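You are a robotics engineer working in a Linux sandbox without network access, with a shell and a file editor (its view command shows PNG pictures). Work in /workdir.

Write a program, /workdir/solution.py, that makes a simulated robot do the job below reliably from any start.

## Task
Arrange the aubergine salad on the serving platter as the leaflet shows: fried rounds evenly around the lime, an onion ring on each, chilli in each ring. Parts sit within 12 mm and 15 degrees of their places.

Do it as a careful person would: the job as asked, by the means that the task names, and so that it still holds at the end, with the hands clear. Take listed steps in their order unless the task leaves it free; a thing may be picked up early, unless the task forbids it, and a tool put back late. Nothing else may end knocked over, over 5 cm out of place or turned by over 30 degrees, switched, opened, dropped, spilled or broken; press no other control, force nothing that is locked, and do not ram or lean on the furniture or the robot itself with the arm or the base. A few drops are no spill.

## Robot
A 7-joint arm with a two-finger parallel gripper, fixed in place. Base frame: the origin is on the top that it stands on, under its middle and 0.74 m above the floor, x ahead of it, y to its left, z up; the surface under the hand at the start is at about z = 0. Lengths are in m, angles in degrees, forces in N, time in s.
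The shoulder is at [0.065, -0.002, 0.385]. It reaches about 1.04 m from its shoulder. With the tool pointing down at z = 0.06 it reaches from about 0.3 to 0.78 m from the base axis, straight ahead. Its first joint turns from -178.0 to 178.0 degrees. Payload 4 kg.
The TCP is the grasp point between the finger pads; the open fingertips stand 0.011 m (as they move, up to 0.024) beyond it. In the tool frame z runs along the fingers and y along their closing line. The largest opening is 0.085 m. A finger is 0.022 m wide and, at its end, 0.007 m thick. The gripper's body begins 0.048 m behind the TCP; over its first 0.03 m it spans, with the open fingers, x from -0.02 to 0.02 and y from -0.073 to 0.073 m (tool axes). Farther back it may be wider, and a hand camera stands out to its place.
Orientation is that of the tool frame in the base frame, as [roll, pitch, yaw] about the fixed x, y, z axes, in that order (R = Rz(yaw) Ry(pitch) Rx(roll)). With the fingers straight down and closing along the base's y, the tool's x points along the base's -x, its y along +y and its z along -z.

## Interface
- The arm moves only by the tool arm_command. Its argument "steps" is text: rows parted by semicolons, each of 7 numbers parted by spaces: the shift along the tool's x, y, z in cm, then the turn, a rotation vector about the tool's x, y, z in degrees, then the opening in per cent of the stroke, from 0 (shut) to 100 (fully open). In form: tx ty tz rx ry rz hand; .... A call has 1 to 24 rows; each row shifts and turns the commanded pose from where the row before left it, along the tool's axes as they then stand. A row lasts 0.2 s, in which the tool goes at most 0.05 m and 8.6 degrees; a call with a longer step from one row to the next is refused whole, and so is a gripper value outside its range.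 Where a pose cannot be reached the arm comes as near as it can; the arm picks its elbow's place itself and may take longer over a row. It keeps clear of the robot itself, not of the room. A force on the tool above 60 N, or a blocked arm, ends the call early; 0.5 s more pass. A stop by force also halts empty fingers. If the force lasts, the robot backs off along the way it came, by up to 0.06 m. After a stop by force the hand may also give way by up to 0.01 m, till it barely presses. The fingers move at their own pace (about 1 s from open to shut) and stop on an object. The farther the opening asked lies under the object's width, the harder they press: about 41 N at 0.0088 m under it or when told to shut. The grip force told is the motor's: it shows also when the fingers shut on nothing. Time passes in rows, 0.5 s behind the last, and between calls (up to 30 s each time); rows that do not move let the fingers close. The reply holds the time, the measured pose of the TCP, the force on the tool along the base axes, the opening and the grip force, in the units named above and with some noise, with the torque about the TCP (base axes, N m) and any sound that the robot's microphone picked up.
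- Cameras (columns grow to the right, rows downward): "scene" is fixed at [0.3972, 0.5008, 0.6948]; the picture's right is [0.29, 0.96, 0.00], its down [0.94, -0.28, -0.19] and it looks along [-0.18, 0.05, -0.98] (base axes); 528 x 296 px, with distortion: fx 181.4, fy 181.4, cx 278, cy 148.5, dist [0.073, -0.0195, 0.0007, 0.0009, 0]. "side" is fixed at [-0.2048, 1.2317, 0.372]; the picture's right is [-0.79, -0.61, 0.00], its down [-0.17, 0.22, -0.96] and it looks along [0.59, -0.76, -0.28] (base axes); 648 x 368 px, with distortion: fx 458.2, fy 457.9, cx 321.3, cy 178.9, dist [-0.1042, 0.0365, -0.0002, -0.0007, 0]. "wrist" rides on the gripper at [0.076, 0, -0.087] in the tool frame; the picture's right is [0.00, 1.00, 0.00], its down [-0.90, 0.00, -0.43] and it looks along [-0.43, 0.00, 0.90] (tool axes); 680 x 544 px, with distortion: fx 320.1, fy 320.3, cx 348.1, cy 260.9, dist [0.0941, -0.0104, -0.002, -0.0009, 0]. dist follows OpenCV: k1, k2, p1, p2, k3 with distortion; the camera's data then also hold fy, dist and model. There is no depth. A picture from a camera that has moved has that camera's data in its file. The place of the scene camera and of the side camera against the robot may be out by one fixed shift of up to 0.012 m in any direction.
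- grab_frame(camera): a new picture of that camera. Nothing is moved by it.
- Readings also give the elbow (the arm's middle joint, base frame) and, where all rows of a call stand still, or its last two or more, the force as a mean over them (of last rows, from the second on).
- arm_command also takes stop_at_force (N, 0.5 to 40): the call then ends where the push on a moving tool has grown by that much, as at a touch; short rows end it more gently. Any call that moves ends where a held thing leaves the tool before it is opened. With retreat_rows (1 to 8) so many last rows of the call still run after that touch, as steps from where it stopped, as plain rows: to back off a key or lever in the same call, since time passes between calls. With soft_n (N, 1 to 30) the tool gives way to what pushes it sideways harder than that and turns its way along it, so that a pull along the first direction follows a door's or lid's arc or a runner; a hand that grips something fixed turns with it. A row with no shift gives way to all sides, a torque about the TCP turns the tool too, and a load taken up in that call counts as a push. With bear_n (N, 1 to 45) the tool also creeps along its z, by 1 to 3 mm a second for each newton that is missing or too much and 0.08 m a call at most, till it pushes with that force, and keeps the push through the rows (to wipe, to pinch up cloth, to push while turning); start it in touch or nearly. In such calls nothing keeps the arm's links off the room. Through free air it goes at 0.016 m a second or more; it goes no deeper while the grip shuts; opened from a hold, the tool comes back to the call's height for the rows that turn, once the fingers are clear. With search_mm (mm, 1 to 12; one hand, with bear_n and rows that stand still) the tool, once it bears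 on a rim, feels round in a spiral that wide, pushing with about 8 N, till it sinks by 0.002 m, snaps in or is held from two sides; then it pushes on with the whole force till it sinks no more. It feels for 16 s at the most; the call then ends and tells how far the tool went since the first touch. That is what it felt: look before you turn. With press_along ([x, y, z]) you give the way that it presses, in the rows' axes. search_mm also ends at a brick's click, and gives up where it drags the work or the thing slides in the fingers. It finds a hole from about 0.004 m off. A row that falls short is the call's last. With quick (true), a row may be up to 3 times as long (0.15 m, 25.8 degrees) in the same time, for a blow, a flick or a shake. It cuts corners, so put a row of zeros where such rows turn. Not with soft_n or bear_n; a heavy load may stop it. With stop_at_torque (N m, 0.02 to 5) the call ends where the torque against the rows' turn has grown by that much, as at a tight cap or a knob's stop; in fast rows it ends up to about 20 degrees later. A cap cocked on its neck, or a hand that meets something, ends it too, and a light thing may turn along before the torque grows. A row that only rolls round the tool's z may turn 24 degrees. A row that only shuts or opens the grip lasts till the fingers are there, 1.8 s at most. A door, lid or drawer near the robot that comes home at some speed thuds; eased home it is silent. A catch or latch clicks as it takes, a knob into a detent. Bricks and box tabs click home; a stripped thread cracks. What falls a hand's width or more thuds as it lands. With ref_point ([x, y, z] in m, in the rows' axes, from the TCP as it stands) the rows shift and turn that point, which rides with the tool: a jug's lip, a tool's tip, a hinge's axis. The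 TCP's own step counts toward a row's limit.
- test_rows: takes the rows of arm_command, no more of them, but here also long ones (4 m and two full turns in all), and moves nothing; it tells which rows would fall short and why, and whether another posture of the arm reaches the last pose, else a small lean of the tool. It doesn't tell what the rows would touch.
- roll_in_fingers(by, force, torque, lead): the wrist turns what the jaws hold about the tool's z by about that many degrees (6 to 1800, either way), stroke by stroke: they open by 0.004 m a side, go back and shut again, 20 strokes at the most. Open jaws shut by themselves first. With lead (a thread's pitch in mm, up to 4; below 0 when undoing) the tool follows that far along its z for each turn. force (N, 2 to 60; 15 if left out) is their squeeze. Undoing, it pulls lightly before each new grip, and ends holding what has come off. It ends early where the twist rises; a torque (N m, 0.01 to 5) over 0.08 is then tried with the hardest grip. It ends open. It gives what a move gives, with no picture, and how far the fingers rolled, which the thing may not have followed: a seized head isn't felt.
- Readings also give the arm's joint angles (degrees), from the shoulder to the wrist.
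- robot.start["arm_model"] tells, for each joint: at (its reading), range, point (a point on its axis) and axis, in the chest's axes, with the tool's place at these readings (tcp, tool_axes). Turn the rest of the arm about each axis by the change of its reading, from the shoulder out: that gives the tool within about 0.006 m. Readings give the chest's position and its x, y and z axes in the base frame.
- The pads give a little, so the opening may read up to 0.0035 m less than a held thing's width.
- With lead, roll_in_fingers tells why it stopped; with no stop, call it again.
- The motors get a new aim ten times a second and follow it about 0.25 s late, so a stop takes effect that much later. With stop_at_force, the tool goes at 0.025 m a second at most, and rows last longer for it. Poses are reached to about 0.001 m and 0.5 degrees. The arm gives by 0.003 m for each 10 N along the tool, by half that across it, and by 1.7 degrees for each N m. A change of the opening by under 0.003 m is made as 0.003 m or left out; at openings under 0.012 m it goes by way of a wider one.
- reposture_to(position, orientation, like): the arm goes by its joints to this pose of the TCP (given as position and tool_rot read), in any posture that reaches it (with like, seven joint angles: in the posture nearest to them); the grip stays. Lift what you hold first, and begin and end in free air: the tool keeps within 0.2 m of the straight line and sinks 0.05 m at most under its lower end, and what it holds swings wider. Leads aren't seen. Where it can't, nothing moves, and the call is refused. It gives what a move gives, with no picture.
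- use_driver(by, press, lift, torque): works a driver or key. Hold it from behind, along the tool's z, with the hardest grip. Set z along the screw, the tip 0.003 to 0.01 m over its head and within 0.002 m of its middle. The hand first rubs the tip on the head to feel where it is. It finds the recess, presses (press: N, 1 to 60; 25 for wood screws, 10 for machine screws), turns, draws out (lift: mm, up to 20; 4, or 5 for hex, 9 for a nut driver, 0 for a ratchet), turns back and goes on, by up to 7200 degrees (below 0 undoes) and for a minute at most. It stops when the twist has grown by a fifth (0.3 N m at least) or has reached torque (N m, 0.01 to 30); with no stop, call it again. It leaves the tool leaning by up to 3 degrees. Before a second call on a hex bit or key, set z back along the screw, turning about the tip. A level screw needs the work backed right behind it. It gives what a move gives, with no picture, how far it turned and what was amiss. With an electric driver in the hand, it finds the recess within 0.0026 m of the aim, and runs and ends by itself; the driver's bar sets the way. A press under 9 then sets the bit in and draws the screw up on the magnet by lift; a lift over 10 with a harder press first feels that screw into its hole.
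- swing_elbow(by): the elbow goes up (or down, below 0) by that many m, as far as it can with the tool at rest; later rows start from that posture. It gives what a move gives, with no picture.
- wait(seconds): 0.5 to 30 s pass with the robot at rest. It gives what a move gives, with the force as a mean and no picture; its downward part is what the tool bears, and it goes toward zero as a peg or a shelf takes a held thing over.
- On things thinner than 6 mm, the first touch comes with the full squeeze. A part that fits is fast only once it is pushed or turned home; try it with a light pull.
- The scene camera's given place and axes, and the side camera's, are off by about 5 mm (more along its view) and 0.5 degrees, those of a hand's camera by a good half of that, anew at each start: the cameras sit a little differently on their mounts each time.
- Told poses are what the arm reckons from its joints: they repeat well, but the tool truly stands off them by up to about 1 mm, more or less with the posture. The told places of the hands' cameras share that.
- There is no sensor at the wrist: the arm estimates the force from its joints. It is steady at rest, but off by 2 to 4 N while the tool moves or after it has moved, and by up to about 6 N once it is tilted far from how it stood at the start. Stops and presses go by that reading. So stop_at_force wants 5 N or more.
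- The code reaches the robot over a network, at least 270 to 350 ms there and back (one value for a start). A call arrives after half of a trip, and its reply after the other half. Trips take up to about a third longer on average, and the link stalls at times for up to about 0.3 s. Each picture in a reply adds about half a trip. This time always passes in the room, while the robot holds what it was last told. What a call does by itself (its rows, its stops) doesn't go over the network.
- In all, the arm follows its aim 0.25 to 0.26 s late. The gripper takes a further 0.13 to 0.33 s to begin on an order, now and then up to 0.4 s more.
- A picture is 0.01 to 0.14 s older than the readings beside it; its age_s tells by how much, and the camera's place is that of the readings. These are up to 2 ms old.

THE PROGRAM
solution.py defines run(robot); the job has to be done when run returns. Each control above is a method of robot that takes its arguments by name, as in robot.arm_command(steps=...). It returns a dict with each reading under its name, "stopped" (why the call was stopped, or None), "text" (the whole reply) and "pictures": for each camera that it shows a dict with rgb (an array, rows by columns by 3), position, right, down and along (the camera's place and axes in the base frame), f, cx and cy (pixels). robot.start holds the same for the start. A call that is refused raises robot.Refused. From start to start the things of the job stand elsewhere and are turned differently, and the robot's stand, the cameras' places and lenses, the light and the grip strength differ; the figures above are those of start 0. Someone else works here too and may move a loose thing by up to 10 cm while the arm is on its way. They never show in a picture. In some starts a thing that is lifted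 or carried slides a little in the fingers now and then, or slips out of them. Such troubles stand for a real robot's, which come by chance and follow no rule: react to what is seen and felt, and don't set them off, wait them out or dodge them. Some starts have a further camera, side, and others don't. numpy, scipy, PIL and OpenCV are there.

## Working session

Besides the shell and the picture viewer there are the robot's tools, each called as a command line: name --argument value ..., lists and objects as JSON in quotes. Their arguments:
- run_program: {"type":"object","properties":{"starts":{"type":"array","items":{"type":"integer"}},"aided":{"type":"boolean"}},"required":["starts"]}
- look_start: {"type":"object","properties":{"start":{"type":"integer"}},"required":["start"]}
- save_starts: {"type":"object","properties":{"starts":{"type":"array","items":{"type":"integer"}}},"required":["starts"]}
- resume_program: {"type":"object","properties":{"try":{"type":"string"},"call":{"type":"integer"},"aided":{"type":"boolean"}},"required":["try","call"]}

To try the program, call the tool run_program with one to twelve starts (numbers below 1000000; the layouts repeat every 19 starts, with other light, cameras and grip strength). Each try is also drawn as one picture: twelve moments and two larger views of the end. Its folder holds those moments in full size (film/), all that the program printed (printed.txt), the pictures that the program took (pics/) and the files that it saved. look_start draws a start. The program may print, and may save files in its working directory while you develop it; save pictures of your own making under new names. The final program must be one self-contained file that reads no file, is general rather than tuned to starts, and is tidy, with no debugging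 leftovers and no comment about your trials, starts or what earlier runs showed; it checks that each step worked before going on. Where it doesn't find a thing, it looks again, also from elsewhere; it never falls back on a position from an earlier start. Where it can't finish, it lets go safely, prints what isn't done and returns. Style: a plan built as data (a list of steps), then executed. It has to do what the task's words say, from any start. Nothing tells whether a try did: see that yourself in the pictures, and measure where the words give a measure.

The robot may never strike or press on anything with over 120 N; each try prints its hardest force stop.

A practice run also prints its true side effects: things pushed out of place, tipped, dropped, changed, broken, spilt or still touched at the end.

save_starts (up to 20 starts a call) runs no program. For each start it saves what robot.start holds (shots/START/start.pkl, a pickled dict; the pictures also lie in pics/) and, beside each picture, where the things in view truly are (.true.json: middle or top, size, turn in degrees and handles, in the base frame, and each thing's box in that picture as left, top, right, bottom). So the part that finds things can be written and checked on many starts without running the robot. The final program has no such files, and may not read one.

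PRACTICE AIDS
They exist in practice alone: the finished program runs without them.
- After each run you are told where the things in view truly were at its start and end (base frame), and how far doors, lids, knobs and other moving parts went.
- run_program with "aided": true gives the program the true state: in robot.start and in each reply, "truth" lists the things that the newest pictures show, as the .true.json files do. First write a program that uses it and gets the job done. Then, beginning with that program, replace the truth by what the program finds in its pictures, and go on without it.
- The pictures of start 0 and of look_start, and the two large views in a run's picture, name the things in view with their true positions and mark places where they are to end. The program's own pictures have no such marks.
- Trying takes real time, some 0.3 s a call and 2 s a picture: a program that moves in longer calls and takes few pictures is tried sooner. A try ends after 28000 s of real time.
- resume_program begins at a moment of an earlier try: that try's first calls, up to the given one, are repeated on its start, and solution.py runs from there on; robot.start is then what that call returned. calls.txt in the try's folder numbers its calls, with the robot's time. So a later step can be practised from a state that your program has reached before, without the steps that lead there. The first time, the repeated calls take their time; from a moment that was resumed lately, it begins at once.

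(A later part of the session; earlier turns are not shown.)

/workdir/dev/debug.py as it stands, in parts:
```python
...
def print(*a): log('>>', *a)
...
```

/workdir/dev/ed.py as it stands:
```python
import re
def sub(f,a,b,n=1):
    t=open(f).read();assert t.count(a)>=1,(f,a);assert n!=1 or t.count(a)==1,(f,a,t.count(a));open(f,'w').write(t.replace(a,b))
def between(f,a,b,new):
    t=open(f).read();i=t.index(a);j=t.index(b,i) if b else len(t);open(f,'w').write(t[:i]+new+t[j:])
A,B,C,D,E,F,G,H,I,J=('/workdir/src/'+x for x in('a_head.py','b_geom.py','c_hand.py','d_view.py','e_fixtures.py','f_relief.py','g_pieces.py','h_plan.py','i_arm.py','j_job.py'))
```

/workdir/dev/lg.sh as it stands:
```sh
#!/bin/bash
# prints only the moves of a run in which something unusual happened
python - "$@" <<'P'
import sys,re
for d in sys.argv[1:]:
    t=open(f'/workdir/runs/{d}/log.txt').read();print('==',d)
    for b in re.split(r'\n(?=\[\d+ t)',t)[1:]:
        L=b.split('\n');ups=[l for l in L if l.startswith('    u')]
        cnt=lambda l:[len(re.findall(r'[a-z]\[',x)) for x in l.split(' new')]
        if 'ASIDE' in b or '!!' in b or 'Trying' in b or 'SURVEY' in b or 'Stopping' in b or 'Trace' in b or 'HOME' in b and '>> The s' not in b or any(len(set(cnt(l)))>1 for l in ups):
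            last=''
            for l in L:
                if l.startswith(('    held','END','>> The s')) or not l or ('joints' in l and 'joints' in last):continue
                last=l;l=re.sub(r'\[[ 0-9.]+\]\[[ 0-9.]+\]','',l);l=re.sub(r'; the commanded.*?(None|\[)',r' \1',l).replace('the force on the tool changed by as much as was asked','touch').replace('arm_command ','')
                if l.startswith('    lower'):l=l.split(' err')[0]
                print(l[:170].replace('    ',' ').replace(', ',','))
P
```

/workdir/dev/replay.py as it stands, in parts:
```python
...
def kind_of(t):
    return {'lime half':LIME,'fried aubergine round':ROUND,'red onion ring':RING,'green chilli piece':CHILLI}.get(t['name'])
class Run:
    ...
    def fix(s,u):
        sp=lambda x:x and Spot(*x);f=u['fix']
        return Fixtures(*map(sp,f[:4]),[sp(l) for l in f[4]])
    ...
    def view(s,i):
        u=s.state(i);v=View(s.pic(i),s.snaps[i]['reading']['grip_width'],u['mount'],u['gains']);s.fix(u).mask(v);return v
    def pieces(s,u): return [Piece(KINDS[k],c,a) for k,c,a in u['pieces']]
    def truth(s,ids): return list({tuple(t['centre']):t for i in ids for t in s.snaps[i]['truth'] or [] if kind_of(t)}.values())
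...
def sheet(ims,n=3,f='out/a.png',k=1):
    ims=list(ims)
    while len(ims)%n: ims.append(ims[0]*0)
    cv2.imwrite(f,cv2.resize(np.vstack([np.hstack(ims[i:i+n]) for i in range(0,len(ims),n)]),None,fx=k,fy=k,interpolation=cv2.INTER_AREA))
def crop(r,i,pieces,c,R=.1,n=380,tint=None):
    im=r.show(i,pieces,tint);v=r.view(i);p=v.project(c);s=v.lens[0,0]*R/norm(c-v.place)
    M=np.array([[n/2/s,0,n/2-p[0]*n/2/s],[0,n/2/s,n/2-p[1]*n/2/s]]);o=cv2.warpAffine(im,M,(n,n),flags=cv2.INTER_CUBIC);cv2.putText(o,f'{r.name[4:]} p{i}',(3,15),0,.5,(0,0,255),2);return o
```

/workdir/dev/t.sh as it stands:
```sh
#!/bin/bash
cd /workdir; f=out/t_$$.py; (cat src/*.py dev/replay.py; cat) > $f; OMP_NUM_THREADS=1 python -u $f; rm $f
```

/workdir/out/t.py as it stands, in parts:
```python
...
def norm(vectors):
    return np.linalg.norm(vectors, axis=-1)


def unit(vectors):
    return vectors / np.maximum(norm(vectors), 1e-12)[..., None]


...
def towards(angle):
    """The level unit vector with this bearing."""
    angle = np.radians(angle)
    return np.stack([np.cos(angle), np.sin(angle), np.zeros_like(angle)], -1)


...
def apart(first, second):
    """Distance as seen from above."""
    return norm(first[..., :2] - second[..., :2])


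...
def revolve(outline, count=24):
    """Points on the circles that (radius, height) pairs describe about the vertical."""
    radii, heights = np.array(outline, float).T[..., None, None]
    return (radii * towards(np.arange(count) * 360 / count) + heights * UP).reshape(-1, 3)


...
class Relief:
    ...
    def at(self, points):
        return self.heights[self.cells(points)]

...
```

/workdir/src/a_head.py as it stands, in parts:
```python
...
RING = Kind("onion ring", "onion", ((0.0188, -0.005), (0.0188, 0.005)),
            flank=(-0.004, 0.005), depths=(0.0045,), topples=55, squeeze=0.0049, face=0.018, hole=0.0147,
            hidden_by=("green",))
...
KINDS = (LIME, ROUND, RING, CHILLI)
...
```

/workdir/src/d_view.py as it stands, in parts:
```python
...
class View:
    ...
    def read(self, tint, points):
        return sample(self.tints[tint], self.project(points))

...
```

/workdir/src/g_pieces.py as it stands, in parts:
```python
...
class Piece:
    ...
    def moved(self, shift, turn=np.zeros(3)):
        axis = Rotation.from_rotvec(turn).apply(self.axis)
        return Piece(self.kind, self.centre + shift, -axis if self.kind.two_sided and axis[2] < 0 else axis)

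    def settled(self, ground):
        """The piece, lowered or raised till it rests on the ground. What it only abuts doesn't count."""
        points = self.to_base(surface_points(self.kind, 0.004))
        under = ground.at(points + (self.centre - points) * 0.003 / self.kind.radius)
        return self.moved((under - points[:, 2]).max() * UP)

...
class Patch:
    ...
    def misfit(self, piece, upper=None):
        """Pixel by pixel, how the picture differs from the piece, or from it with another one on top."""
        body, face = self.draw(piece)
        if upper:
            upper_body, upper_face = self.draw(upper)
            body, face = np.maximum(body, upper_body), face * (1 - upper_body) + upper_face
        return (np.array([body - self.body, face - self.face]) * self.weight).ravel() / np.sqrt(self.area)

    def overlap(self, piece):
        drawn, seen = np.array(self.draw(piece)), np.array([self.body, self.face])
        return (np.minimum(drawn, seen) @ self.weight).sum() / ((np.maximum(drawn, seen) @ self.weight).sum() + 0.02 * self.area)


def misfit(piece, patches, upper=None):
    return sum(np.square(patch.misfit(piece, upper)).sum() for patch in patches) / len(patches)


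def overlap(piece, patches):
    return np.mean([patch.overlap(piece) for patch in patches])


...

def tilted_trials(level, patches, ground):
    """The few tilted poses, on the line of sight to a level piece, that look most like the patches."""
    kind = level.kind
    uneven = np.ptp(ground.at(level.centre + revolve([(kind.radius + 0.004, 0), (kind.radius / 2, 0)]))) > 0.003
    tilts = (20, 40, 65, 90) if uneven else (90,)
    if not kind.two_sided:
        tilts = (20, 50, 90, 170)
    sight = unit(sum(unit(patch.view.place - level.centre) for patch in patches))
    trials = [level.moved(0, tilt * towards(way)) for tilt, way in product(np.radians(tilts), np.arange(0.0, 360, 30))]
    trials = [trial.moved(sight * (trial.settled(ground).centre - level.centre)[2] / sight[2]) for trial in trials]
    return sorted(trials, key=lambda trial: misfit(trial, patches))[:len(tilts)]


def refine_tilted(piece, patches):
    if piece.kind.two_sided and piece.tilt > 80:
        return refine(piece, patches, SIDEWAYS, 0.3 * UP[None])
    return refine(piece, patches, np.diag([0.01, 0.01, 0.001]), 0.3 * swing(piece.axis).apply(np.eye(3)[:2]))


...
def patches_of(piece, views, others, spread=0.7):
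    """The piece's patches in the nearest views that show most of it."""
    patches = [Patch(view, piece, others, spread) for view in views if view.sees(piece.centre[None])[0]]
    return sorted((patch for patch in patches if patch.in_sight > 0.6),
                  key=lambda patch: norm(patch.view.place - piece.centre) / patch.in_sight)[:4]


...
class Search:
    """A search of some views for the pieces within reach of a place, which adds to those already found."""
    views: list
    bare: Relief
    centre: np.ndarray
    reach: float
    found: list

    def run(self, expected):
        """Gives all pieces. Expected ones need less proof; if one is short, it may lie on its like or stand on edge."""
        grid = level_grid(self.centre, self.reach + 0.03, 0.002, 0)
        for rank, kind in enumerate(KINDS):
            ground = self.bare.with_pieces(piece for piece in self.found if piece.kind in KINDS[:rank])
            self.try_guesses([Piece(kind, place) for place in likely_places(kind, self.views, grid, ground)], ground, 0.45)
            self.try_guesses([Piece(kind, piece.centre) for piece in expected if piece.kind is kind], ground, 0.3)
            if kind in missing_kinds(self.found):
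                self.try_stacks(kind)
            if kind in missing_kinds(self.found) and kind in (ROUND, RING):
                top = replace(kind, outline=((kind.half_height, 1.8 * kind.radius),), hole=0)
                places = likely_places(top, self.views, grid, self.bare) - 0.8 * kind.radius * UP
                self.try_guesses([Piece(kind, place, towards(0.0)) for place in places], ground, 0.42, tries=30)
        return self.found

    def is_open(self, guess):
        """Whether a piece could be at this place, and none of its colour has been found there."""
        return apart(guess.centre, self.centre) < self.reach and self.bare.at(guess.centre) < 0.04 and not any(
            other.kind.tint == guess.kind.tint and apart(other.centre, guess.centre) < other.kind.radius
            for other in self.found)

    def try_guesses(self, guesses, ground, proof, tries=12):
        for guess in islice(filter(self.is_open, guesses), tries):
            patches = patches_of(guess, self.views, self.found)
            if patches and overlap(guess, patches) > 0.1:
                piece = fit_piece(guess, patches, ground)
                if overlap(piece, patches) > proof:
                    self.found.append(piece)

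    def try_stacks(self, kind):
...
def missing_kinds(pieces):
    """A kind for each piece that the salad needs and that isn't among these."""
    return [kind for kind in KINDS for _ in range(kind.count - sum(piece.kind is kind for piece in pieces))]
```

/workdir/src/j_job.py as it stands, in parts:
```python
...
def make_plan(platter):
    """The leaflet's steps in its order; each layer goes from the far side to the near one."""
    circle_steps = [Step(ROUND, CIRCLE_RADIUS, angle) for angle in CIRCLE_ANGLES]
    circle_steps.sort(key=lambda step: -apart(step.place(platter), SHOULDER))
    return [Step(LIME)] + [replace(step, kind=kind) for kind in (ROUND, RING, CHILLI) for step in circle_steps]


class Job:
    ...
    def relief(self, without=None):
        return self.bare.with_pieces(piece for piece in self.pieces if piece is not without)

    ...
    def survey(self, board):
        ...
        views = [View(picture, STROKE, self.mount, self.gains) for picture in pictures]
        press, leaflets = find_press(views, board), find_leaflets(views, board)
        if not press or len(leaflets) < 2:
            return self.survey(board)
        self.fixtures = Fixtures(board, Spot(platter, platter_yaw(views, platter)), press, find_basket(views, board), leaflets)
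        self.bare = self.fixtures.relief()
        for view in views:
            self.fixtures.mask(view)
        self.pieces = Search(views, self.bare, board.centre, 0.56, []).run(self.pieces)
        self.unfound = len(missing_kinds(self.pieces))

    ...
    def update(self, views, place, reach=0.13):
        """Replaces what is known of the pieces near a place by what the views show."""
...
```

```bash
cd /workdir && ls dev runs; cat dev/debug.py dev/induce.py dev/shift.py dev/replay.py
```

```text
dev:
base0.py
bench.py
bench.sh
bench1.py
board0.py
board1.py
build.sh
cal0.py
cam.py
debug.py
ed.py
ev1.py
fake16.py
induce.py
lg.sh
load7.py
m1.py
m2.py
ortho0.py
reach.py
replay.py
shift.py
squeeze.py
st.py
sum.py
t.sh
virt.py

runs:
002_start10
004_start0
005_start0
006_start0
007_start1
007_start10
007_start11
007_start12
007_start17
007_start2
007_start3
007_start4
007_start5
007_start7
008_start0
009_start1
009_start10
009_start11
009_start17
009_start2
009_start3
009_start5
009_start7
010_start17
011_start17
012_start3
013_start3
014_start3
015_start17
016_start12
016_start13
016_start14
016_start15
016_start16
016_start18
016_start24
016_start36
016_start4
016_start6
016_start8
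016_start9
017_start19
017_start20
017_start21
017_start22
017_start26
017_start29
017_start30
017_start35
018_start19
018_start20
018_start21
018_start22
018_start23
018_start29
018_start30
018_start35
019_start25
019_start27
019_start28
019_start31
019_start32
019_start33
019_start34
019_start37
020_start28
021_start28
021_start34
021_start4
022_start28
022_start31
022_start4


# ======== development wrappers (not part of the final file)
import pickle, time, traceback, functools
np.set_printoptions(precision=2, suppress=True, linewidth=220)
LOG = []; SNAPS = []; UPD = []; HELD = []
def log(*a): LOG.append(' '.join(str(x) for x in a))
def P(j, p):
    if p is None: return 'None'
    b = j.fixtures.board
    return f"{p.kind.name.split()[0]}{np.round(b.to_own(p.centre) * 1000).astype(int).tolist()}t{p.tilt:.0f}"
def PO(p): return f"lean {p.lean:.0f} tw {p.twist:.0f} z {p.place[2] * 1000:.1f}"
def wrapm(cls, name, after=None, before=None):
    f = getattr(cls, name)
    @functools.wraps(f)
    def g(self, *a, **k):
        if before: before(self, *a, **k)
        r = f(self, *a, **k)
        if after: after(self, r, *a, **k)
        return r
    setattr(cls, name, g)
class Spy:
    def __init__(s, robot): s._r = robot; s.start = robot.start; s.Refused = robot.Refused; s.n = 0
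    def __getattr__(s, n):
        f = getattr(s._r, n)
        def g(**k):
            s.n += 1; r = f(**k)
            if n == 'grab_frame':
                p = dict(r['pictures'][k['camera']]); r['pictures'][k['camera']]['idx'] = len(SNAPS)
                p['rgb'] = cv2.imencode('.jpg', p['rgb'][..., ::-1], [1, 97, cv2.IMWRITE_JPEG_SAMPLING_FACTOR, cv2.IMWRITE_JPEG_SAMPLING_FACTOR_444])[1]
                SNAPS.append(dict(pic=p, truth=r.get('truth'), reading={k: v for k, v in JOB[0].arm.reading.items() if k in ('position', 'tool_rot', 'grip_width')}, call=s.n))
            elif r.get('stopped') or r.get('sound'): log('    !!', s.n, n, r.get('stopped'), r.get('sound'), r.get('contact_force'))
            return r
        return g
JOB = []; DBG = []
_fit_piece = fit_piece
def fit_piece(piece, patches, ground):
    p = _fit_piece(piece, patches, ground); p.dbg = [misfit(p, patches)], [q.overlap(p) for q in patches]; return p
_fit_held = fit_held
def fit_held(piece, view, closing):
    p = _fit_held(piece, view, closing)
    DBG.append((np.degrees(np.arccos(min(1, abs(p.axis @ piece.axis)))), overlap(p, [Patch(view, p)]), 1000 * norm(p.centre - piece.centre))); return p
wrapm(Arm, 'go_home', None, lambda a, way: log('    HOME', np.round(a.reading['joint angles']).astype(int).tolist()))
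wrapm(Job, '__init__', lambda j, r, *a: JOB.append(j))
wrapm(View, '__init__', lambda v, r, pic, *a, **k: setattr(v, 'idx', pic.get('idx')))
def state(j):
    F = j.fixtures; sp = lambda s: s and (s.centre, s.yaw)
    return dict(mount=j.mount, gains=j.gains, fix=[sp(F.board), sp(F.platter), sp(F.press), sp(F.basket), [sp(l) for l in F.leaflets]], pieces=[(KINDS.index(p.kind), p.centre, p.axis) for p in j.pieces])
def surveyed(j, r, b):
    UPD.append(dict(views=list(range(len(SNAPS) - 8, len(SNAPS))), place=j.fixtures.board.centre, reach=.56, **state(j)))
    log(f'SURVEY u{len(UPD) - 1} pics..{len(SNAPS) - 1}', [sum(p.kind is k for p in j.pieces) for k in KINDS], 'platter r %.3f' % apart(j.fixtures.platter.centre, SHOULDER), [P(j, p) for p in j.pieces if p.tilt > 5])
wrapm(Job, 'survey', surveyed)
wrapm(Job, 'next_move', lambda j, r, step: log(f'[{j.robot.n} t{j.arm.reading["time_s"]:.0f}] {step}:', P(j, r.piece), 'direct' if r.step else 'ASIDE', f'cost {r.cost:.1f}', PO(r.pose) if r else ''))
def upd0(j, *a, **k): j._old = list(j.pieces)
def upd1(j, r, views, place, reach=.13):
    UPD.append(dict(views=[v.idx for v in views], place=place, reach=reach, **state(j)))
    same = lambda p, q: p.kind is q.kind and norm(p.centre - q.centre) < .003 and abs(p.axis @ q.axis) > .98
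    gone = [P(j, p) for p in j._old if not any(same(p, q) for q in j.pieces)]; new = [P(j, p) + (str(np.round(p.dbg[0][:3], 2)) + str(np.round(p.dbg[1], 2)) if hasattr(p, 'dbg') else 'STACK') for p in j.pieces if not any(same(p, q) for q in j._old)]
    if gone or new: log(f'    u{len(UPD) - 1}', [v.idx for v in views], 'gone', *gone, 'new', *new)
wrapm(Job, 'update', upd1, upd0)
wrapm(Job, 'check_grip', lambda j, r: log(f'    held p{r.idx}', np.round(DBG[-1], 2), 'w %.1f F %.1f' % (j.arm.reading['grip_width'] * 1000, j.arm.reading['finger_force'])))
wrapm(Job, 'check_grip', None, lambda j: j.held and j.arm.grips and HELD.append((len(SNAPS), KINDS.index(j.held.kind), j.held.centre, j.held.axis)))
wrapm(Job, 'platter_shift', lambda j, r, v: r > .002 and log('    platter shift', [x.idx for x in v], round(r * 1000, 1) if r < 9 else r))
wrapm(Arm, 'lower', lambda a, r, pose: log('    lower', PO(pose), 'err', np.round((a.place - pose.place) * 1000, 1), 'F', a.reading['contact_force']))
wrapm(Arm, 'set_opening', lambda a, r, o: a.reading['finger_force'] > .6 and log('    held grip', round(o * 1000, 1), a.reading['grip_width'], a.reading['finger_force']))
_run = run; _print = print
def print(*a): log('>>', *a)
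def run(robot):
    t0 = time.process_time()
    try: _run(Spy(robot))
    except Exception: log(traceback.format_exc())
    j = JOB[0]
    log('END robot time', j.arm.reading['time_s'], 'cpu', round(time.process_time() - t0), 'pics', len(SNAPS))
    open('log.txt', 'w').write('\n'.join(LOG) + '\n'); pickle.dump(dict(snaps=SNAPS, upd=UPD, held=HELD), open('dbg.pkl', 'wb'))
    _print(' '.join(l[:200].replace('>> Trying again: ', '') for l in LOG if l.startswith(('>>', 'END', 'Trace')))[-500:])

# ======== induced drops over the platter (tests of the recovery only)
_put = Job.put; DROPS = {}
def put(self, step):
    if not DROPS:
        DROPS['rng'] = np.random.default_rng(int(abs(self.robot.start['position'][0]) * 1e4)); g = DROPS['rng']
        DROPS['at'] = {int(g.integers(3, 6)), int(g.integers(8, 11)), int(g.integers(11, 14)), int(g.integers(14, 16))} | ({0} if g.random() < .4 else set())
    g = DROPS['rng']
    if step and self.plan.index(step) in DROPS['at']:
        DROPS['at'].discard(self.plan.index(step))
        c = choose_put(self.held, self.goal(step, self.held.kind), self.room())
        if c:
            to = self.fixtures.platter.centre + np.sqrt(g.random()) * .075 * towards(g.random() * 360)
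            self.travel(Pose(at_height(c.pose.place + to - step.place(self.fixtures.platter), c.pose.place[2] + HOVER), c.pose.heading, c.pose.lean))
            o = self.arm.opening; self.arm.set_opening(o + .012); self.arm.set_opening(o)
            raise Snag('DROP ' + self.held.kind.name)
    return _put(self, step)
Job.put = put

# ======== a wrong belief about the platter's place (tests of the recovery only)
_put2 = Job.put; SHIFTS = {2: (.06, 0), 7: (.012, 0), 13: (.09, 15)}
def put2(self, step):
    if step and self.plan.index(step) in SHIFTS:
        d, yaw = SHIFTS.pop(self.plan.index(step)); old = self.fixtures.platter
        new = Spot(old.centre + d * towards(self.fixtures.board.yaw + 180), old.yaw + yaw)
        for p in self.pieces:
            if apart(p.centre, old.centre) < .11: p.centre = new.to_base(old.to_own(p.centre))
        self.fixtures.platter = new; self.bare = self.fixtures.relief(); log('    SHIFT', d)
    return _put2(self, step)
Job.put = put2

import pickle,time,glob,sys,os
np.set_printoptions(precision=2,suppress=True,linewidth=200)
def kind_of(t):
    return {'lime half':LIME,'fried aubergine round':ROUND,'red onion ring':RING,'green chilli piece':CHILLI}.get(t['name'])
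class Run:
    def __init__(s,d):
        s.name=d;D=pickle.load(open(f'runs/{d}/dbg.pkl','rb'));s.snaps=D['snaps'];s.upd=D['upd'];s.held=D.get('held',[])
    def state(s,i):
        u=[u for u in s.upd if u['views'][0]<=i] or s.upd[:1]
        return u[-1]
    def fix(s,u):
        sp=lambda x:x and Spot(*x);f=u['fix']
        return Fixtures(*map(sp,f[:4]),[sp(l) for l in f[4]])
    def pic(s,i):
        p=dict(s.snaps[i]['pic']);p['rgb']=cv2.imdecode(p['rgb'],1)[...,::-1];return p
    def view(s,i):
        u=s.state(i);v=View(s.pic(i),s.snaps[i]['reading']['grip_width'],u['mount'],u['gains']);s.fix(u).mask(v);return v
    def pieces(s,u): return [Piece(KINDS[k],c,a) for k,c,a in u['pieces']]
    def truth(s,ids): return list({tuple(t['centre']):t for i in ids for t in s.snaps[i]['truth'] or [] if kind_of(t)}.values())
    def show(s,i,pieces=(),tint=None):
        v=s.view(i);im=np.ascontiguousarray(np.uint8(np.clip(v.rgb*v.gains,0,255))[...,::-1])
        if tint: im=np.ascontiguousarray(np.uint8(np.dstack([v.tints[t] for t in tint])))
        im[cv2.morphologyEx(v.clear,cv2.MORPH_GRADIENT,np.ones((2,2)))>0]=(255,255,0)
        for p in pieces:
            for c in v.project(p.to_base(drawing_circles(p.kind)))[[4,-1]]: cv2.polylines(im,[np.int32(c*8)],True,(255,0,0),1,cv2.LINE_AA,3)
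        cv2.putText(im,f'{s.name} {i}',(5,20),0,.6,(0,255,255),2);return im
def sheet(ims,n=3,f='out/a.png',k=1):
    ims=list(ims)
    while len(ims)%n: ims.append(ims[0]*0)
    cv2.imwrite(f,cv2.resize(np.vstack([np.hstack(ims[i:i+n]) for i in range(0,len(ims),n)]),None,fx=k,fy=k,interpolation=cv2.INTER_AREA))
def crop(r,i,pieces,c,R=.1,n=380,tint=None):
    im=r.show(i,pieces,tint);v=r.view(i);p=v.project(c);s=v.lens[0,0]*R/norm(c-v.place)
    M=np.array([[n/2/s,0,n/2-p[0]*n/2/s],[0,n/2/s,n/2-p[1]*n/2/s]]);o=cv2.warpAffine(im,M,(n,n),flags=cv2.INTER_CUBIC);cv2.putText(o,f'{r.name[4:]} p{i}',(3,15),0,.5,(0,0,255),2);return o
```

```bash
cd /workdir && cat dev/bench.py dev/bench1.py; dev/lg.sh 019_start32 | tail -40; dev/lg.sh 019_start37 | tail -22
```

```text
def compare(found,T,place,reach,views):
    """errors of a fit against the truth"""
    out=[];used=set();E=[]
    for p in found:
        if apart(p.centre,place)>reach-.015 or not any(q.in_sight>.9 for q in patches_of(p,views,())):continue
        c=[(norm(p.centre-t['centre']),i) for i,t in enumerate(T) if kind_of(t) is p.kind and i not in used]
        d,i=min(c) if c else (1,0)
        if d>.02:
            if p.kind is not CHILLI or len(T)<14: out.append(f'EXTRA {p.kind.name[:5]} t{p.tilt:.0f}')
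            continue
        used.add(i);tt=T[i]['tilt'];tt=min(tt,180-tt) if p.kind.two_sided else tt;E.append(d)
        if d>.0055 or abs(tt-p.tilt)>11 or abs(p.centre[2]-T[i]['centre'][2])>.0035: out.append(f"{p.kind.name[:5]} d{d*1000:.0f} dz{(p.centre[2]-T[i]['centre'][2])*1000:.0f} t{p.tilt:.0f}/{tt}")
    for i,t in enumerate(T):
        q=Piece(kind_of(t),np.array(t['centre']))
        if i not in used and apart(q.centre,place)<reach-.025 and sum(x.in_sight>.97 for x in patches_of(q,views,()))>1: out.append(f"MISS {q.kind.name[:5]} z{t['centre'][2]*1000:.0f} t{t['tilt']}")
    return out,E
def odd(T,F):
    o=[]
    for t in T:
        k=kind_of(t);z=t['centre'][2]-k.half_height
        if 5<t['tilt']<175 or min(abs(z-h) for h in ((0,.006,.012)+((.021,) if k in LIES_ON else ())))>.0015:o.append((k.name,*np.round(t['centre'],2)))
    return o
def cases(runs,per=3,every=9):
    for d in runs:
        r=Run(d);seen={}
        for n,u in enumerate(r.upd):
            if u['reach']>.2 or n==0:continue
            T=r.truth(u['views']);o=odd([t for t in T if apart(np.array(t['centre']),u['place'])<.1],None)
            if any(seen.get(k,0)<per for k in o) or (n%every==0 and n<70):
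                for k in o:seen[k]=seen.get(k,0)+1
                yield r,n,u,T
runs=os.environ['RUNS'].split();N=0;B=0;EE=[];line={}
for r,n,u,T in cases(runs):
    views=[r.view(i) for i in u['views']]
    j=Job(type('R',(),dict(start={}))());j.fixtures=r.fix(u);j.bare=j.fixtures.relief();j.plan=make_plan(j.fixtures.platter)
    j.pieces=r.pieces(u)
    if not os.environ.get('OLD'):
        j.unfound=1;j.update(views,u['place'])
    out,E=compare(j.pieces,T,u['place'],u['reach'],views);EE+=E;N+=1;B+=bool(out)
    if out:line.setdefault(r.name,[]).append(f'u{n} '+','.join(out))
for k,v in line.items():print(k[4:],'; '.join(v)[:330])
print('cases',N,'bad',B,'mean',np.round(np.mean(EE)*1000,2),'cpu',round(time.process_time()))
>> Trying again: the platter isn't where it was.
 lower lean 25 tw -63 z 40.6
 u6 [26,27] gone lime[-58,293,17]t0 fried[-22,338,14]t0 new lime[2,292,17]t0 fried[28,334,28]t0
 platter shift [28,29] inf
SURVEY u7 pics..37 [1,5,5,5] platter r 0.815 []
[119 t301] fried round at 162 degrees: fried[-187,55,8]t0 direct cost 4.2 lean 35 tw -15 z 27.1
 lower lean 35 tw -15 z 27.1
>> Trying again: DROP fried round.
 u11 [47,48] gone new fried[-50,306,14]t0
 u12 [49,50] gone fried[-50,306,14]t0 new fried[-53,308,14]t0
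[220 t537] onion ring at 306 degrees: onion[24,-7,17]t0 direct cost 2.8 lean 30 tw 0 z 39.9
 lower lean 30 tw 0 z 39.9
 SHIFT 0.012
 platter shift [78] 11.7
>> Trying again: the platter isn't where it was.
 lower lean 30 tw 0 z 40.4
 u22 [81,82] gone lime[-10,292,17]t0 fried[44,273,14]t0 fried[-63,277,14]t0 fried[-41,339,14]t0 fried[27,338,14]t0 onion[26,338,26]t0 new lime[2,292,17]
 platter shift [83,84] 11.7
 u23 [83,84] gone fried[-11,236,14]t0 fried[54,272,19]t0 fried[39,337,17]t0 onion[36,337,30]t0 new fried[56,273,14]t0 fried[1,236,14]t0 fried[39,338,14]
[285 t686] onion ring at 18 degrees: onion[-53,-95,17]t0 direct cost 2.7 lean 15 tw 0 z 39.6
 lower lean 15 tw 0 z 39.6
>> Trying again: DROP onion ring.
SURVEY u31 pics..111 [1,5,4,5] platter r 0.815 []
[346 t868] onion ring at 90 degrees: None ASIDE cost inf 
SURVEY u35 pics..127 [1,5,4,5] platter r 0.815 []
[362 t910] onion ring at 90 degrees: None ASIDE cost inf 
SURVEY u36 pics..135 [1,5,4,5] platter r 0.815 []
[378 t969] onion ring at 90 degrees: None ASIDE cost inf 
SURVEY u37 pics..143 [1,5,4,5] platter r 0.815 []
[394 t1029] onion ring at 90 degrees: None ASIDE cost inf 
SURVEY u38 pics..151 [1,5,4,5] platter r 0.815 []
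[410 t1088] onion ring at 90 degrees: None ASIDE cost inf 
SURVEY u39 pics..159 [1,5,4,5] platter r 0.815 []
[426 t1148] onion ring at 90 degrees: None ASIDE cost inf 
SURVEY u40 pics..167 [1,5,4,5] platter r 0.815 []
[442 t1208] onion ring at 90 degrees: None ASIDE cost inf 
SURVEY u41 pics..175 [1,5,4,5] platter r 0.815 []
[458 t1266] onion ring at 90 degrees: None ASIDE cost inf 
>> Stopping: what is needed can't be found or taken. Not done: onion ring at 90 degrees,chilli piece at 234 degrees,chilli piece at 306 degrees,chilli piece at 162 deg
 HOME [42,45,35,82,-15,57,-67]
>> Trying again: DROP chilli piece.
 u53 [162,163] gone lime[-85,292,17]t0 fried[-43,254,14]t0 fried[-109,240,14]t0 fried[-36,320,14]t0 fried[-97,350,14]t0 fried[-144,301,14]t0 onion[-107,2
 platter shift [164,165] inf
SURVEY u54 pics..173 [1,5,3,5] platter r 0.847 ['chilli[-81,305,17]t39']
 u55 [174,175] gone new onion[35,245,26]t0 onion[60,307,26]t0
[511 t1222] chilli piece at 162 degrees: None ASIDE cost inf 
SURVEY u56 pics..183 [1,5,5,5] platter r 0.847 ['chilli[-81,305,17]t39']
[527 t1259] chilli piece at 162 degrees: None ASIDE cost inf 
SURVEY u57 pics..191 [1,5,5,5] platter r 0.847 ['chilli[-81,305,17]t40']
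[543 t1313] chilli piece at 162 degrees: None ASIDE cost inf 
SURVEY u58 pics..199 [1,5,5,5] platter r 0.847 ['chilli[-81,305,17]t40']
[559 t1364] chilli piece at 162 degrees: None ASIDE cost inf 
SURVEY u59 pics..207 [1,5,5,5] platter r 0.847 ['chilli[-81,305,18]t39']
[575 t1423] chilli piece at 162 degrees: None ASIDE cost inf 
SURVEY u60 pics..215 [1,5,5,5] platter r 0.847 ['chilli[-81,305,18]t38']
[591 t1478] chilli piece at 162 degrees: None ASIDE cost inf 
SURVEY u61 pics..223 [1,5,5,5] platter r 0.847 ['chilli[-81,305,17]t40']
[607 t1531] chilli piece at 162 degrees: None ASIDE cost inf 
SURVEY u62 pics..231 [1,5,5,5] platter r 0.847 ['chilli[-81,305,17]t39']
[623 t1587] chilli piece at 162 degrees: None ASIDE cost inf 
>> Stopping: what is needed can't be found or taken. Not done: chilli piece at 162 degrees,chilli piece at 306 degrees,chilli piece at 234 degrees.
 HOME [42,45,26,77,-8,58,-73]
```

```bash
cd /workdir && python - <<'P'
exec(open('dev/ed.py').read())
sub(G,'''    found: list

    def run(self, expected):
        """Gives all pieces. Expected ones need less proof; if one is short, it may lie on its like or stand on edge."""''','''    found: list
    doubtful: dict = field(default_factory=dict)

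    def run(self, expected, thorough=False):
        """Gives all pieces. Expected ones need less proof. One that is short may lie on its like or stand on edge;
        failing that, a thorough search gives the benefit of the doubt to the best of the poor fits."""''')
sub(G,'''ground, 0.42, tries=30)
        return self.found''','''ground, 0.42, tries=30)
            if kind in missing_kinds(self.found) and thorough:
                poor = [piece for piece in self.doubtful if piece.kind is kind and self.is_open(piece)]
                self.found += sorted(poor, key=self.doubtful.get)[-1:]
        return self.found''')
sub(G,'''                if overlap(piece, patches) > proof:
                    self.found.append(piece)
''','''                likeness = overlap(piece, patches)
                if likeness > proof:
                    self.found.append(piece)
                elif likeness > 0.3:
                    self.doubtful[piece] = likeness
''')
P
dev/t.sh <<'P'
for name,us in (('019_start32',(31,35,36)),('019_start33',None),('019_start31',None)):
    r=Run(name)
    us=us or [n for n,u in enumerate(r.upd) if u['reach']>.2 and len(u['pieces'])<16][:3]
    for n in us:
        u=r.upd[n];F=r.fix(u);views=[r.view(i) for i in u['views']]
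        s=Search(views,F.relief(),F.board.centre,.56,[]);f=s.run(r.pieces(r.upd[n-1]),True);T=r.truth(u['views'])
        print(name,n,[sum(p.kind is k for p in f) for k in KINDS],[(p.kind.name[:5],round(v,2),int(p.tilt),p in f,int(1000*min([norm(p.centre-t['centre']) for t in T if kind_of(t) is p.kind] or [1]))) for p,v in s.doubtful.items()])
P
```

```text
019_start32 31 [1, 5, 5, 5] [('onion', np.float64(0.31), 0, True, 5), ('onion', np.float64(0.4), 0, False, 1)]
019_start32 35 [1, 5, 4, 5] [('onion', np.float64(0.4), 0, False, 1)]
019_start32 36 [1, 5, 5, 5] [('onion', np.float64(0.44), 0, False, 1), ('onion', np.float64(0.31), 0, True, 5), ('onion', np.float64(0.41), 0, False, 1), ('onion', np.float32(0.3), 90, False, 143)]
019_start33 68 [1, 5, 5, 5] [('onion', np.float64(0.41), 0, True, 1), ('onion', np.float64(0.43), 0, False, 1)]
```

```bash
cd /workdir && dev/lg.sh 019_start31 | tail -75 | cut -c1-150
```

```text
 u86 [234,235] gone onion[-33,297,42]t66 new onion[-32,300,45]t69
 lower lean 65 tw 77 z 54.5
>> Trying again: the piece didn't come up.
 HOME [-4,99,-63,27,-4,56,99]
SURVEY u87 pics..243 [1,5,5,5] platter r 0.832 ['onion[-38,297,25]t90']
 u88 [244,245] gone onion[-38,297,25]t90 new onion[-36,295,43]t90
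 u89 [246,247] gone onion[-36,295,43]t90 new onion[-32,300,45]t73
[753 t2118] onion ring at 90 degrees: onion[-32,300,45]t73 ASIDE cost 23.6 lean 45 tw -75 z 58.7
 u90 [248,249] gone onion[-32,300,45]t73 new onion[-38,297,45]t79
>> Trying again: the piece isn't where it was.
 u92 [252,253] gone onion[-38,298,43]t74 new onion[-34,301,45]t79
[767 t2160] onion ring at 90 degrees: onion[-34,301,45]t79 direct cost 30.9 lean -35 tw 112 z 63.3
 u93 [254,255] gone fried[-68,302,14]t0 onion[-34,301,45]t79 new fried[-65,304,14]t0 onion[-36,297,46]t90
>> Trying again: the piece isn't where it was.
 HOME [38,84,-6,20,42,67,99]
 u94 [256,257] gone onion[-36,297,46]t90 new onion[-38,296,39]t90
 u95 [258,259] gone onion[-38,296,39]t90 new onion[-33,300,44]t76
[783 t2215] onion ring at 90 degrees: onion[-33,300,44]t76 direct cost 33.1 lean 60 tw -76 z 58.3
 u96 [260,261] gone onion[-33,300,44]t76 new onion[-37,301,44]t80
 lower lean 45 tw -72 z 61.5
>> Trying again: the piece didn't come up.
 u97 [262,263] gone new onion[-36,296,25]t90
 u98 [264,265] gone onion[-36,296,25]t90 new onion[-33,300,44]t75
[807 t2283] onion ring at 90 degrees: onion[-33,300,44]t75 direct cost 33.4 lean -30 tw -117 z 62.7
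 u99 [266,267] gone onion[-33,300,44]t75 new onion[-37,296,25]t90
>> Trying again: the piece isn't where it was.
 HOME [12,86,-40,18,13,65,-115]
SURVEY u100 pics..275 [1,5,5,5] platter r 0.833 ['onion[-38,293,45]t90']
 u102 [278,279] gone onion[-36,294,43]t90 new onion[-33,298,41]t65
[839 t2398] onion ring at 90 degrees: onion[-33,298,41]t65 direct cost 14.6 lean 20 tw -46 z 59.3
 u103 [280,281] gone onion[-33,298,41]t65 new onion[-28,301,42]t43
 lower lean 25 tw -53 z 60.3
>> Trying again: the piece didn't come up.
 u104 [282,283] gone new onion[-37,296,25]t90
 u105 [284,285] gone onion[-37,296,25]t90 new onion[-35,296,46]t90
[863 t2462] onion ring at 90 degrees: onion[-35,296,46]t90 direct cost 21.3 lean 45 tw -47 z 59.7
 u106 [286,287] gone onion[-35,296,46]t90 new onion[-38,295,41]t79
 lower lean -35 tw 108 z 58.6
>> Trying again: the piece didn't come up.
 HOME [43,85,20,20,16,66,100]
 u107 [288,289] gone new onion[-37,296,25]t90
 u108 [290,291] gone onion[-37,296,25]t90 new onion[-33,300,44]t75
[890 t2545] onion ring at 90 degrees: onion[-33,300,44]t75 direct cost 32.6 lean 30 tw 63 z 59.9
 u109 [292,293] gone onion[-33,300,44]t75 new onion[-35,299,39]t72
 lower lean 30 tw -62 z 55.6
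 !! 906 stopped in row 15: the held thing left the tool None [1.0,1.5,-1.9]
>> Trying again: stopped in row 15: the held thing left the tool; the commanded pose is now the measured one.
 u110 [295,296] gone fried[18,367,14]t0 new fried[18,370,14]t0 onion[-35,278,22]t34
 u111 [297,298] gone fried[18,370,14]t0 new fried[18,367,14]t0
[954 t2716] chilli piece at 306 degrees: chilli[-212,89,6]t0 direct cost 10.5 lean 35 tw 0 z 28.9
 lower lean 35 tw 0 z 28.9
>> Trying again: DROP chilli piece.
 u117 [314,315] gone new chilli[-85,357,15]t0
[975 t2774] chilli piece at 306 degrees: onion[-51,363,26]t0 ASIDE cost 4.5 lean 35 tw 37 z 48.9
 lower lean 35 tw 37 z 48.9
 lower lean 35 tw 0 z 40.6
[1006 t2848] onion ring at 306 degrees: onion[-68,301,26]t0 ASIDE cost 3.0 lean 20 tw 0 z 48.9
 lower lean 20 tw 0 z 48.9
 lower lean 15 tw -57 z 42.0
[1037 t2924] onion ring at 306 degrees: fried[-51,363,14]t0 ASIDE cost 10.4 lean 30 tw 0 z 37.6
>> Trying again: the piece can't be taken as planned.
[1051 t2957] onion ring at 306 degrees: fried[-69,302,14]t0 ASIDE cost 4.2 lean 20 tw -34 z 34.3
 lower lean 20 tw -34 z 34.4
 !! 1058 stopped in row 2: the held thing left the tool None [1.5,2.6,-0.9]
 lower lean 15 tw 0 z 43.1
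 u133 [352,353] gone fried[-20,30,22]t5 new fried[-19,32,20]t0
[1083 t3033] fried round at 18 degrees: None ASIDE cost inf 
SURVEY u137 pics..367 [1,5,5,5] platter r 0.832 []
[1099 t3069] fried round at 18 degrees: None ASIDE cost inf 
SURVEY u138 pics..375 [1,5,5,5] platter r 0.833 []
[1115 t3119] fried round at 18 degrees: None ASIDE cost inf 
SURVEY u139 pics..383 [1,5,5,5] platter r 0.832 []
[1131 t3170] fried round at 18 degrees: None ASIDE cost inf 
>> Stopping: what is needed can't be found or taken. Not done: fried round at 18 degrees,onion ring at 306 degrees,onion ring at 18 degrees,chilli pie
 HOME [40,43,31,83,-11,56,-71]
```

```bash
cd /workdir && python - <<'P'
exec(open('dev/ed.py').read())
between(G,'def tilted_trials','def refine_tilted','''def tilted_trials(level, patches, ground):
    """The few tilted poses, on the line of sight to a level piece, that look most like the patches.
    A piece on edge may also stand down in a gap."""
    kind = level.kind
    around = ground.at(level.centre + revolve([(kind.radius + 0.004, 0), (kind.radius / 2, 0)]))
    tilts = (20, 40, 65, 90) if np.ptp(around) > 0.003 else (90,)
    if not kind.two_sided:
        tilts = (20, 50, 90, 170)
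    turned = [level.moved(0, tilt * towards(way)) for tilt, way in product(np.radians(tilts), np.arange(0.0, 360, 30))]
    rests = [(trial, trial.settled(ground).centre[2]) for trial in turned]
    sunk = around.min() + kind.radius
    rests += [(trial, sunk) for trial, height in rests if abs(trial.tilt - 90) < 1 and height > sunk + 0.004]
    sight = unit(sum(unit(patch.view.place - level.centre) for patch in patches))
    trials = [trial.moved(sight * (height - level.centre[2]) / sight[2]) for trial, height in rests]
    return sorted(trials, key=lambda trial: misfit(trial, patches))[:len(tilts)]


''')
sub(J,'0.56, []).run(self.pieces)','0.56, []).run(self.pieces, thorough=self.surveys > 1)')
P
dev/t.sh <<'P'
def job(r,u):
    j=Job(type('R',(),dict(start={}))());j.fixtures=r.fix(u);j.bare=j.fixtures.relief();j.plan=make_plan(j.fixtures.platter);j.pieces=r.pieces(u);return j
r=Run('019_start31')
for n in (80,82,84,86,88,89,90,92,93,95,96,98,102,103,105,106,108,109):
    u=r.upd[n]
    if u['reach']>.2: continue
    j=job(r,r.upd[n-1]);j.update([r.view(i) for i in u['views']],u['place'])
    T=[t for t in r.truth(u['views']) if kind_of(t) is RING and t['tilt']>20]
    print(n,[(np.round((p.centre-T[0]['centre'])*1000),int(p.tilt),T[0]['tilt']) for p in j.pieces if p.kind is RING and T and apart(p.centre,np.array(T[0]['centre']))<.025])
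r=Run('019_start32');u=r.upd[31];j=job(r,u)
T=[t for t in r.truth(u['views']) if kind_of(t) is RING and 3<t['tilt']<177];print(T,apart(np.array(T[0]['centre']),j.fixtures.platter.centre))
c=np.array(T[0]['centre']);ims=[]
for n in (29,30,32,33):
    u=r.upd[n];j=job(r,u);j.pieces.append(Piece(RING,c+[.004,0,0]));V=[r.view(i) for i in u['views']];j.update(V,u['place'])
    ps=[p for p in j.pieces if p.kind is RING and apart(p.centre,c)<.02]
    print(n,[(np.round((p.centre-c)*1000),int(p.tilt),[round(float(q.overlap(p)),2) for q in patches_of(p,V,())]) for p in ps])
    ims+=[crop(r,u['views'][1],ps,c,.05,300),crop(r,u['views'][1],ps,c,.05,300,('onion','onion face','crimson'))]
sheet(ims,4)
P
```

```text
80 [(array([ 7.,  2., 21.]), 72, 90)]
82 [(array([ 2., -1., 22.]), 90, 90)]
84 [(array([1., 1., 1.]), 90, 90)]
86 [(array([ 7.,  0., 21.]), 69, 90)]
88 [(array([-0.,  0.,  1.]), 90, 90)]
89 [(array([ 6., -1., 20.]), 74, 90)]
90 [(array([ 0.,  1., 21.]), 78, 90)]
92 [(array([ 6.,  0., 21.]), 79, 90)]
93 [(array([ 1., -0., 22.]), 90, 90)]
95 [(array([ 6., -1., 21.]), 74, 90)]
96 [(array([ 3.,  3., 21.]), 82, 90)]
98 [(array([ 6., -0., 20.]), 75, 90)]
102 [(array([ 6., -1., 21.]), 74, 90)]
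103 [(array([10., -2., 21.]), 67, 90)]
105 [(array([ 5., -0., 20.]), 77, 90)]
106 [(array([ 0., -0.,  1.]), 90, 90)]
108 [(array([ 6., -1., 20.]), 75, 90)]
109 [(array([ 2., -1.,  1.]), 90, 90)]
[{'name': 'red onion ring', 'centre': [0.815, 0.243, 0.019], 'size': [0.038, 0.037, 0.01], 'yaw': 169.0, 'tilt': 155, 'foot_top_z': [0.004, 0.033]}] 0.09266695277187315
29 [(array([0., 1., 1.]), 20, [0.44, 0.34])]
30 [(array([-1.,  3.,  5.]), 0, [0.29, 0.34])]
32 [(array([1., 1., 1.]), 23, [0.4, 0.38])]
33 [(array([4., 0., 0.]), 0, [])]
```

View /workdir/out/a.png

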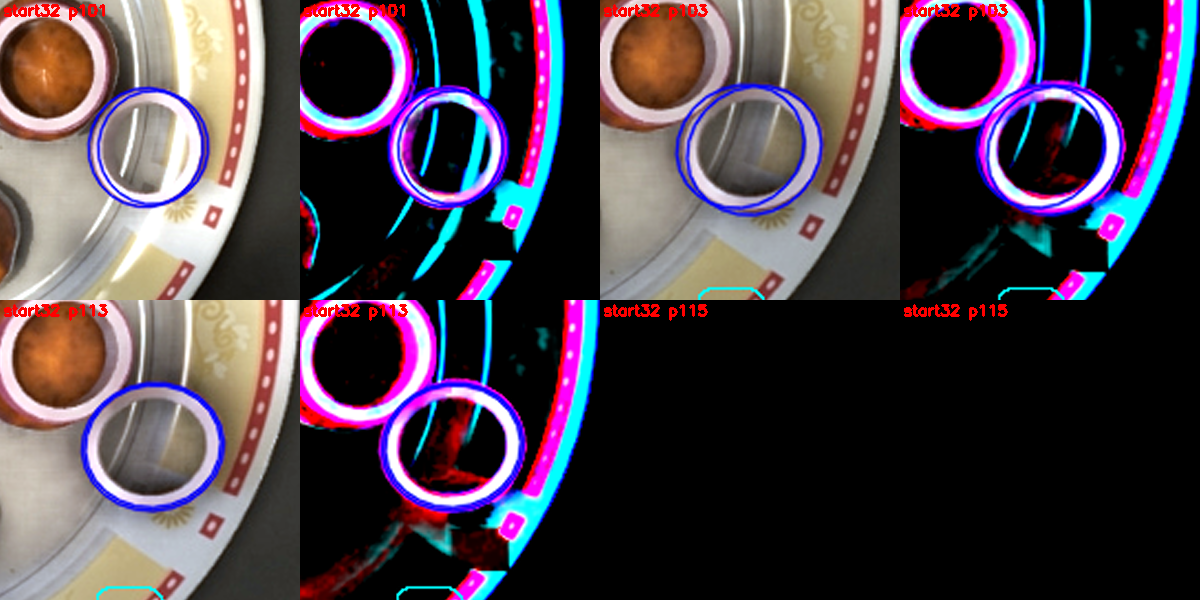

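```bash
cd /workdir && cat >> dev/replay.py <<'P'
def job(r,u):
    j=Job(type('R',(),dict(start={}))());j.fixtures=r.fix(u);j.bare=j.fixtures.relief();j.plan=make_plan(j.fixtures.platter);j.pieces=r.pieces(u);j.arm.reading=r.snaps[u['views'][-1]]['reading'];return j
P
dev/t.sh <<'P'
r=Run('019_start31');ims=[]
j=job(r,r.upd[87]);u=r.upd[88];j.update([r.view(i) for i in u['views']],u['place']);good=[p for p in j.pieces if p.kind is RING and p.tilt>80][0]
for n in (89,92):
    u=r.upd[n];V=[r.view(i) for i in u['views']]
    j=job(r,r.upd[n-1]);j.update(V,u['place'])
    p=[p for p in j.pieces if p.kind is RING and p.tilt>40][0];O=[q for q in j.pieces if q is not p]
    for q in (p,good):
        for w in (p,good):
            pa=patches_of(w,V,O);print(n,round(misfit(q,pa),2),round(overlap(q,pa),2),end=' | ')
    print()
    for i in u['views']: ims+=[crop(r,i,[p],good.centre,.06,300),crop(r,i,[good],good.centre,.06,300,('onion','onion face','crimson'))]
sheet(ims,4)
P
```

```text
89 0.58 0.36 | 89 0.96 0.36 | 89 0.4 0.45 | 89 0.67 0.46 | 
92 0.61 0.36 | 92 0.92 0.36 | 92 0.44 0.45 | 92 0.66 0.46 | 
```

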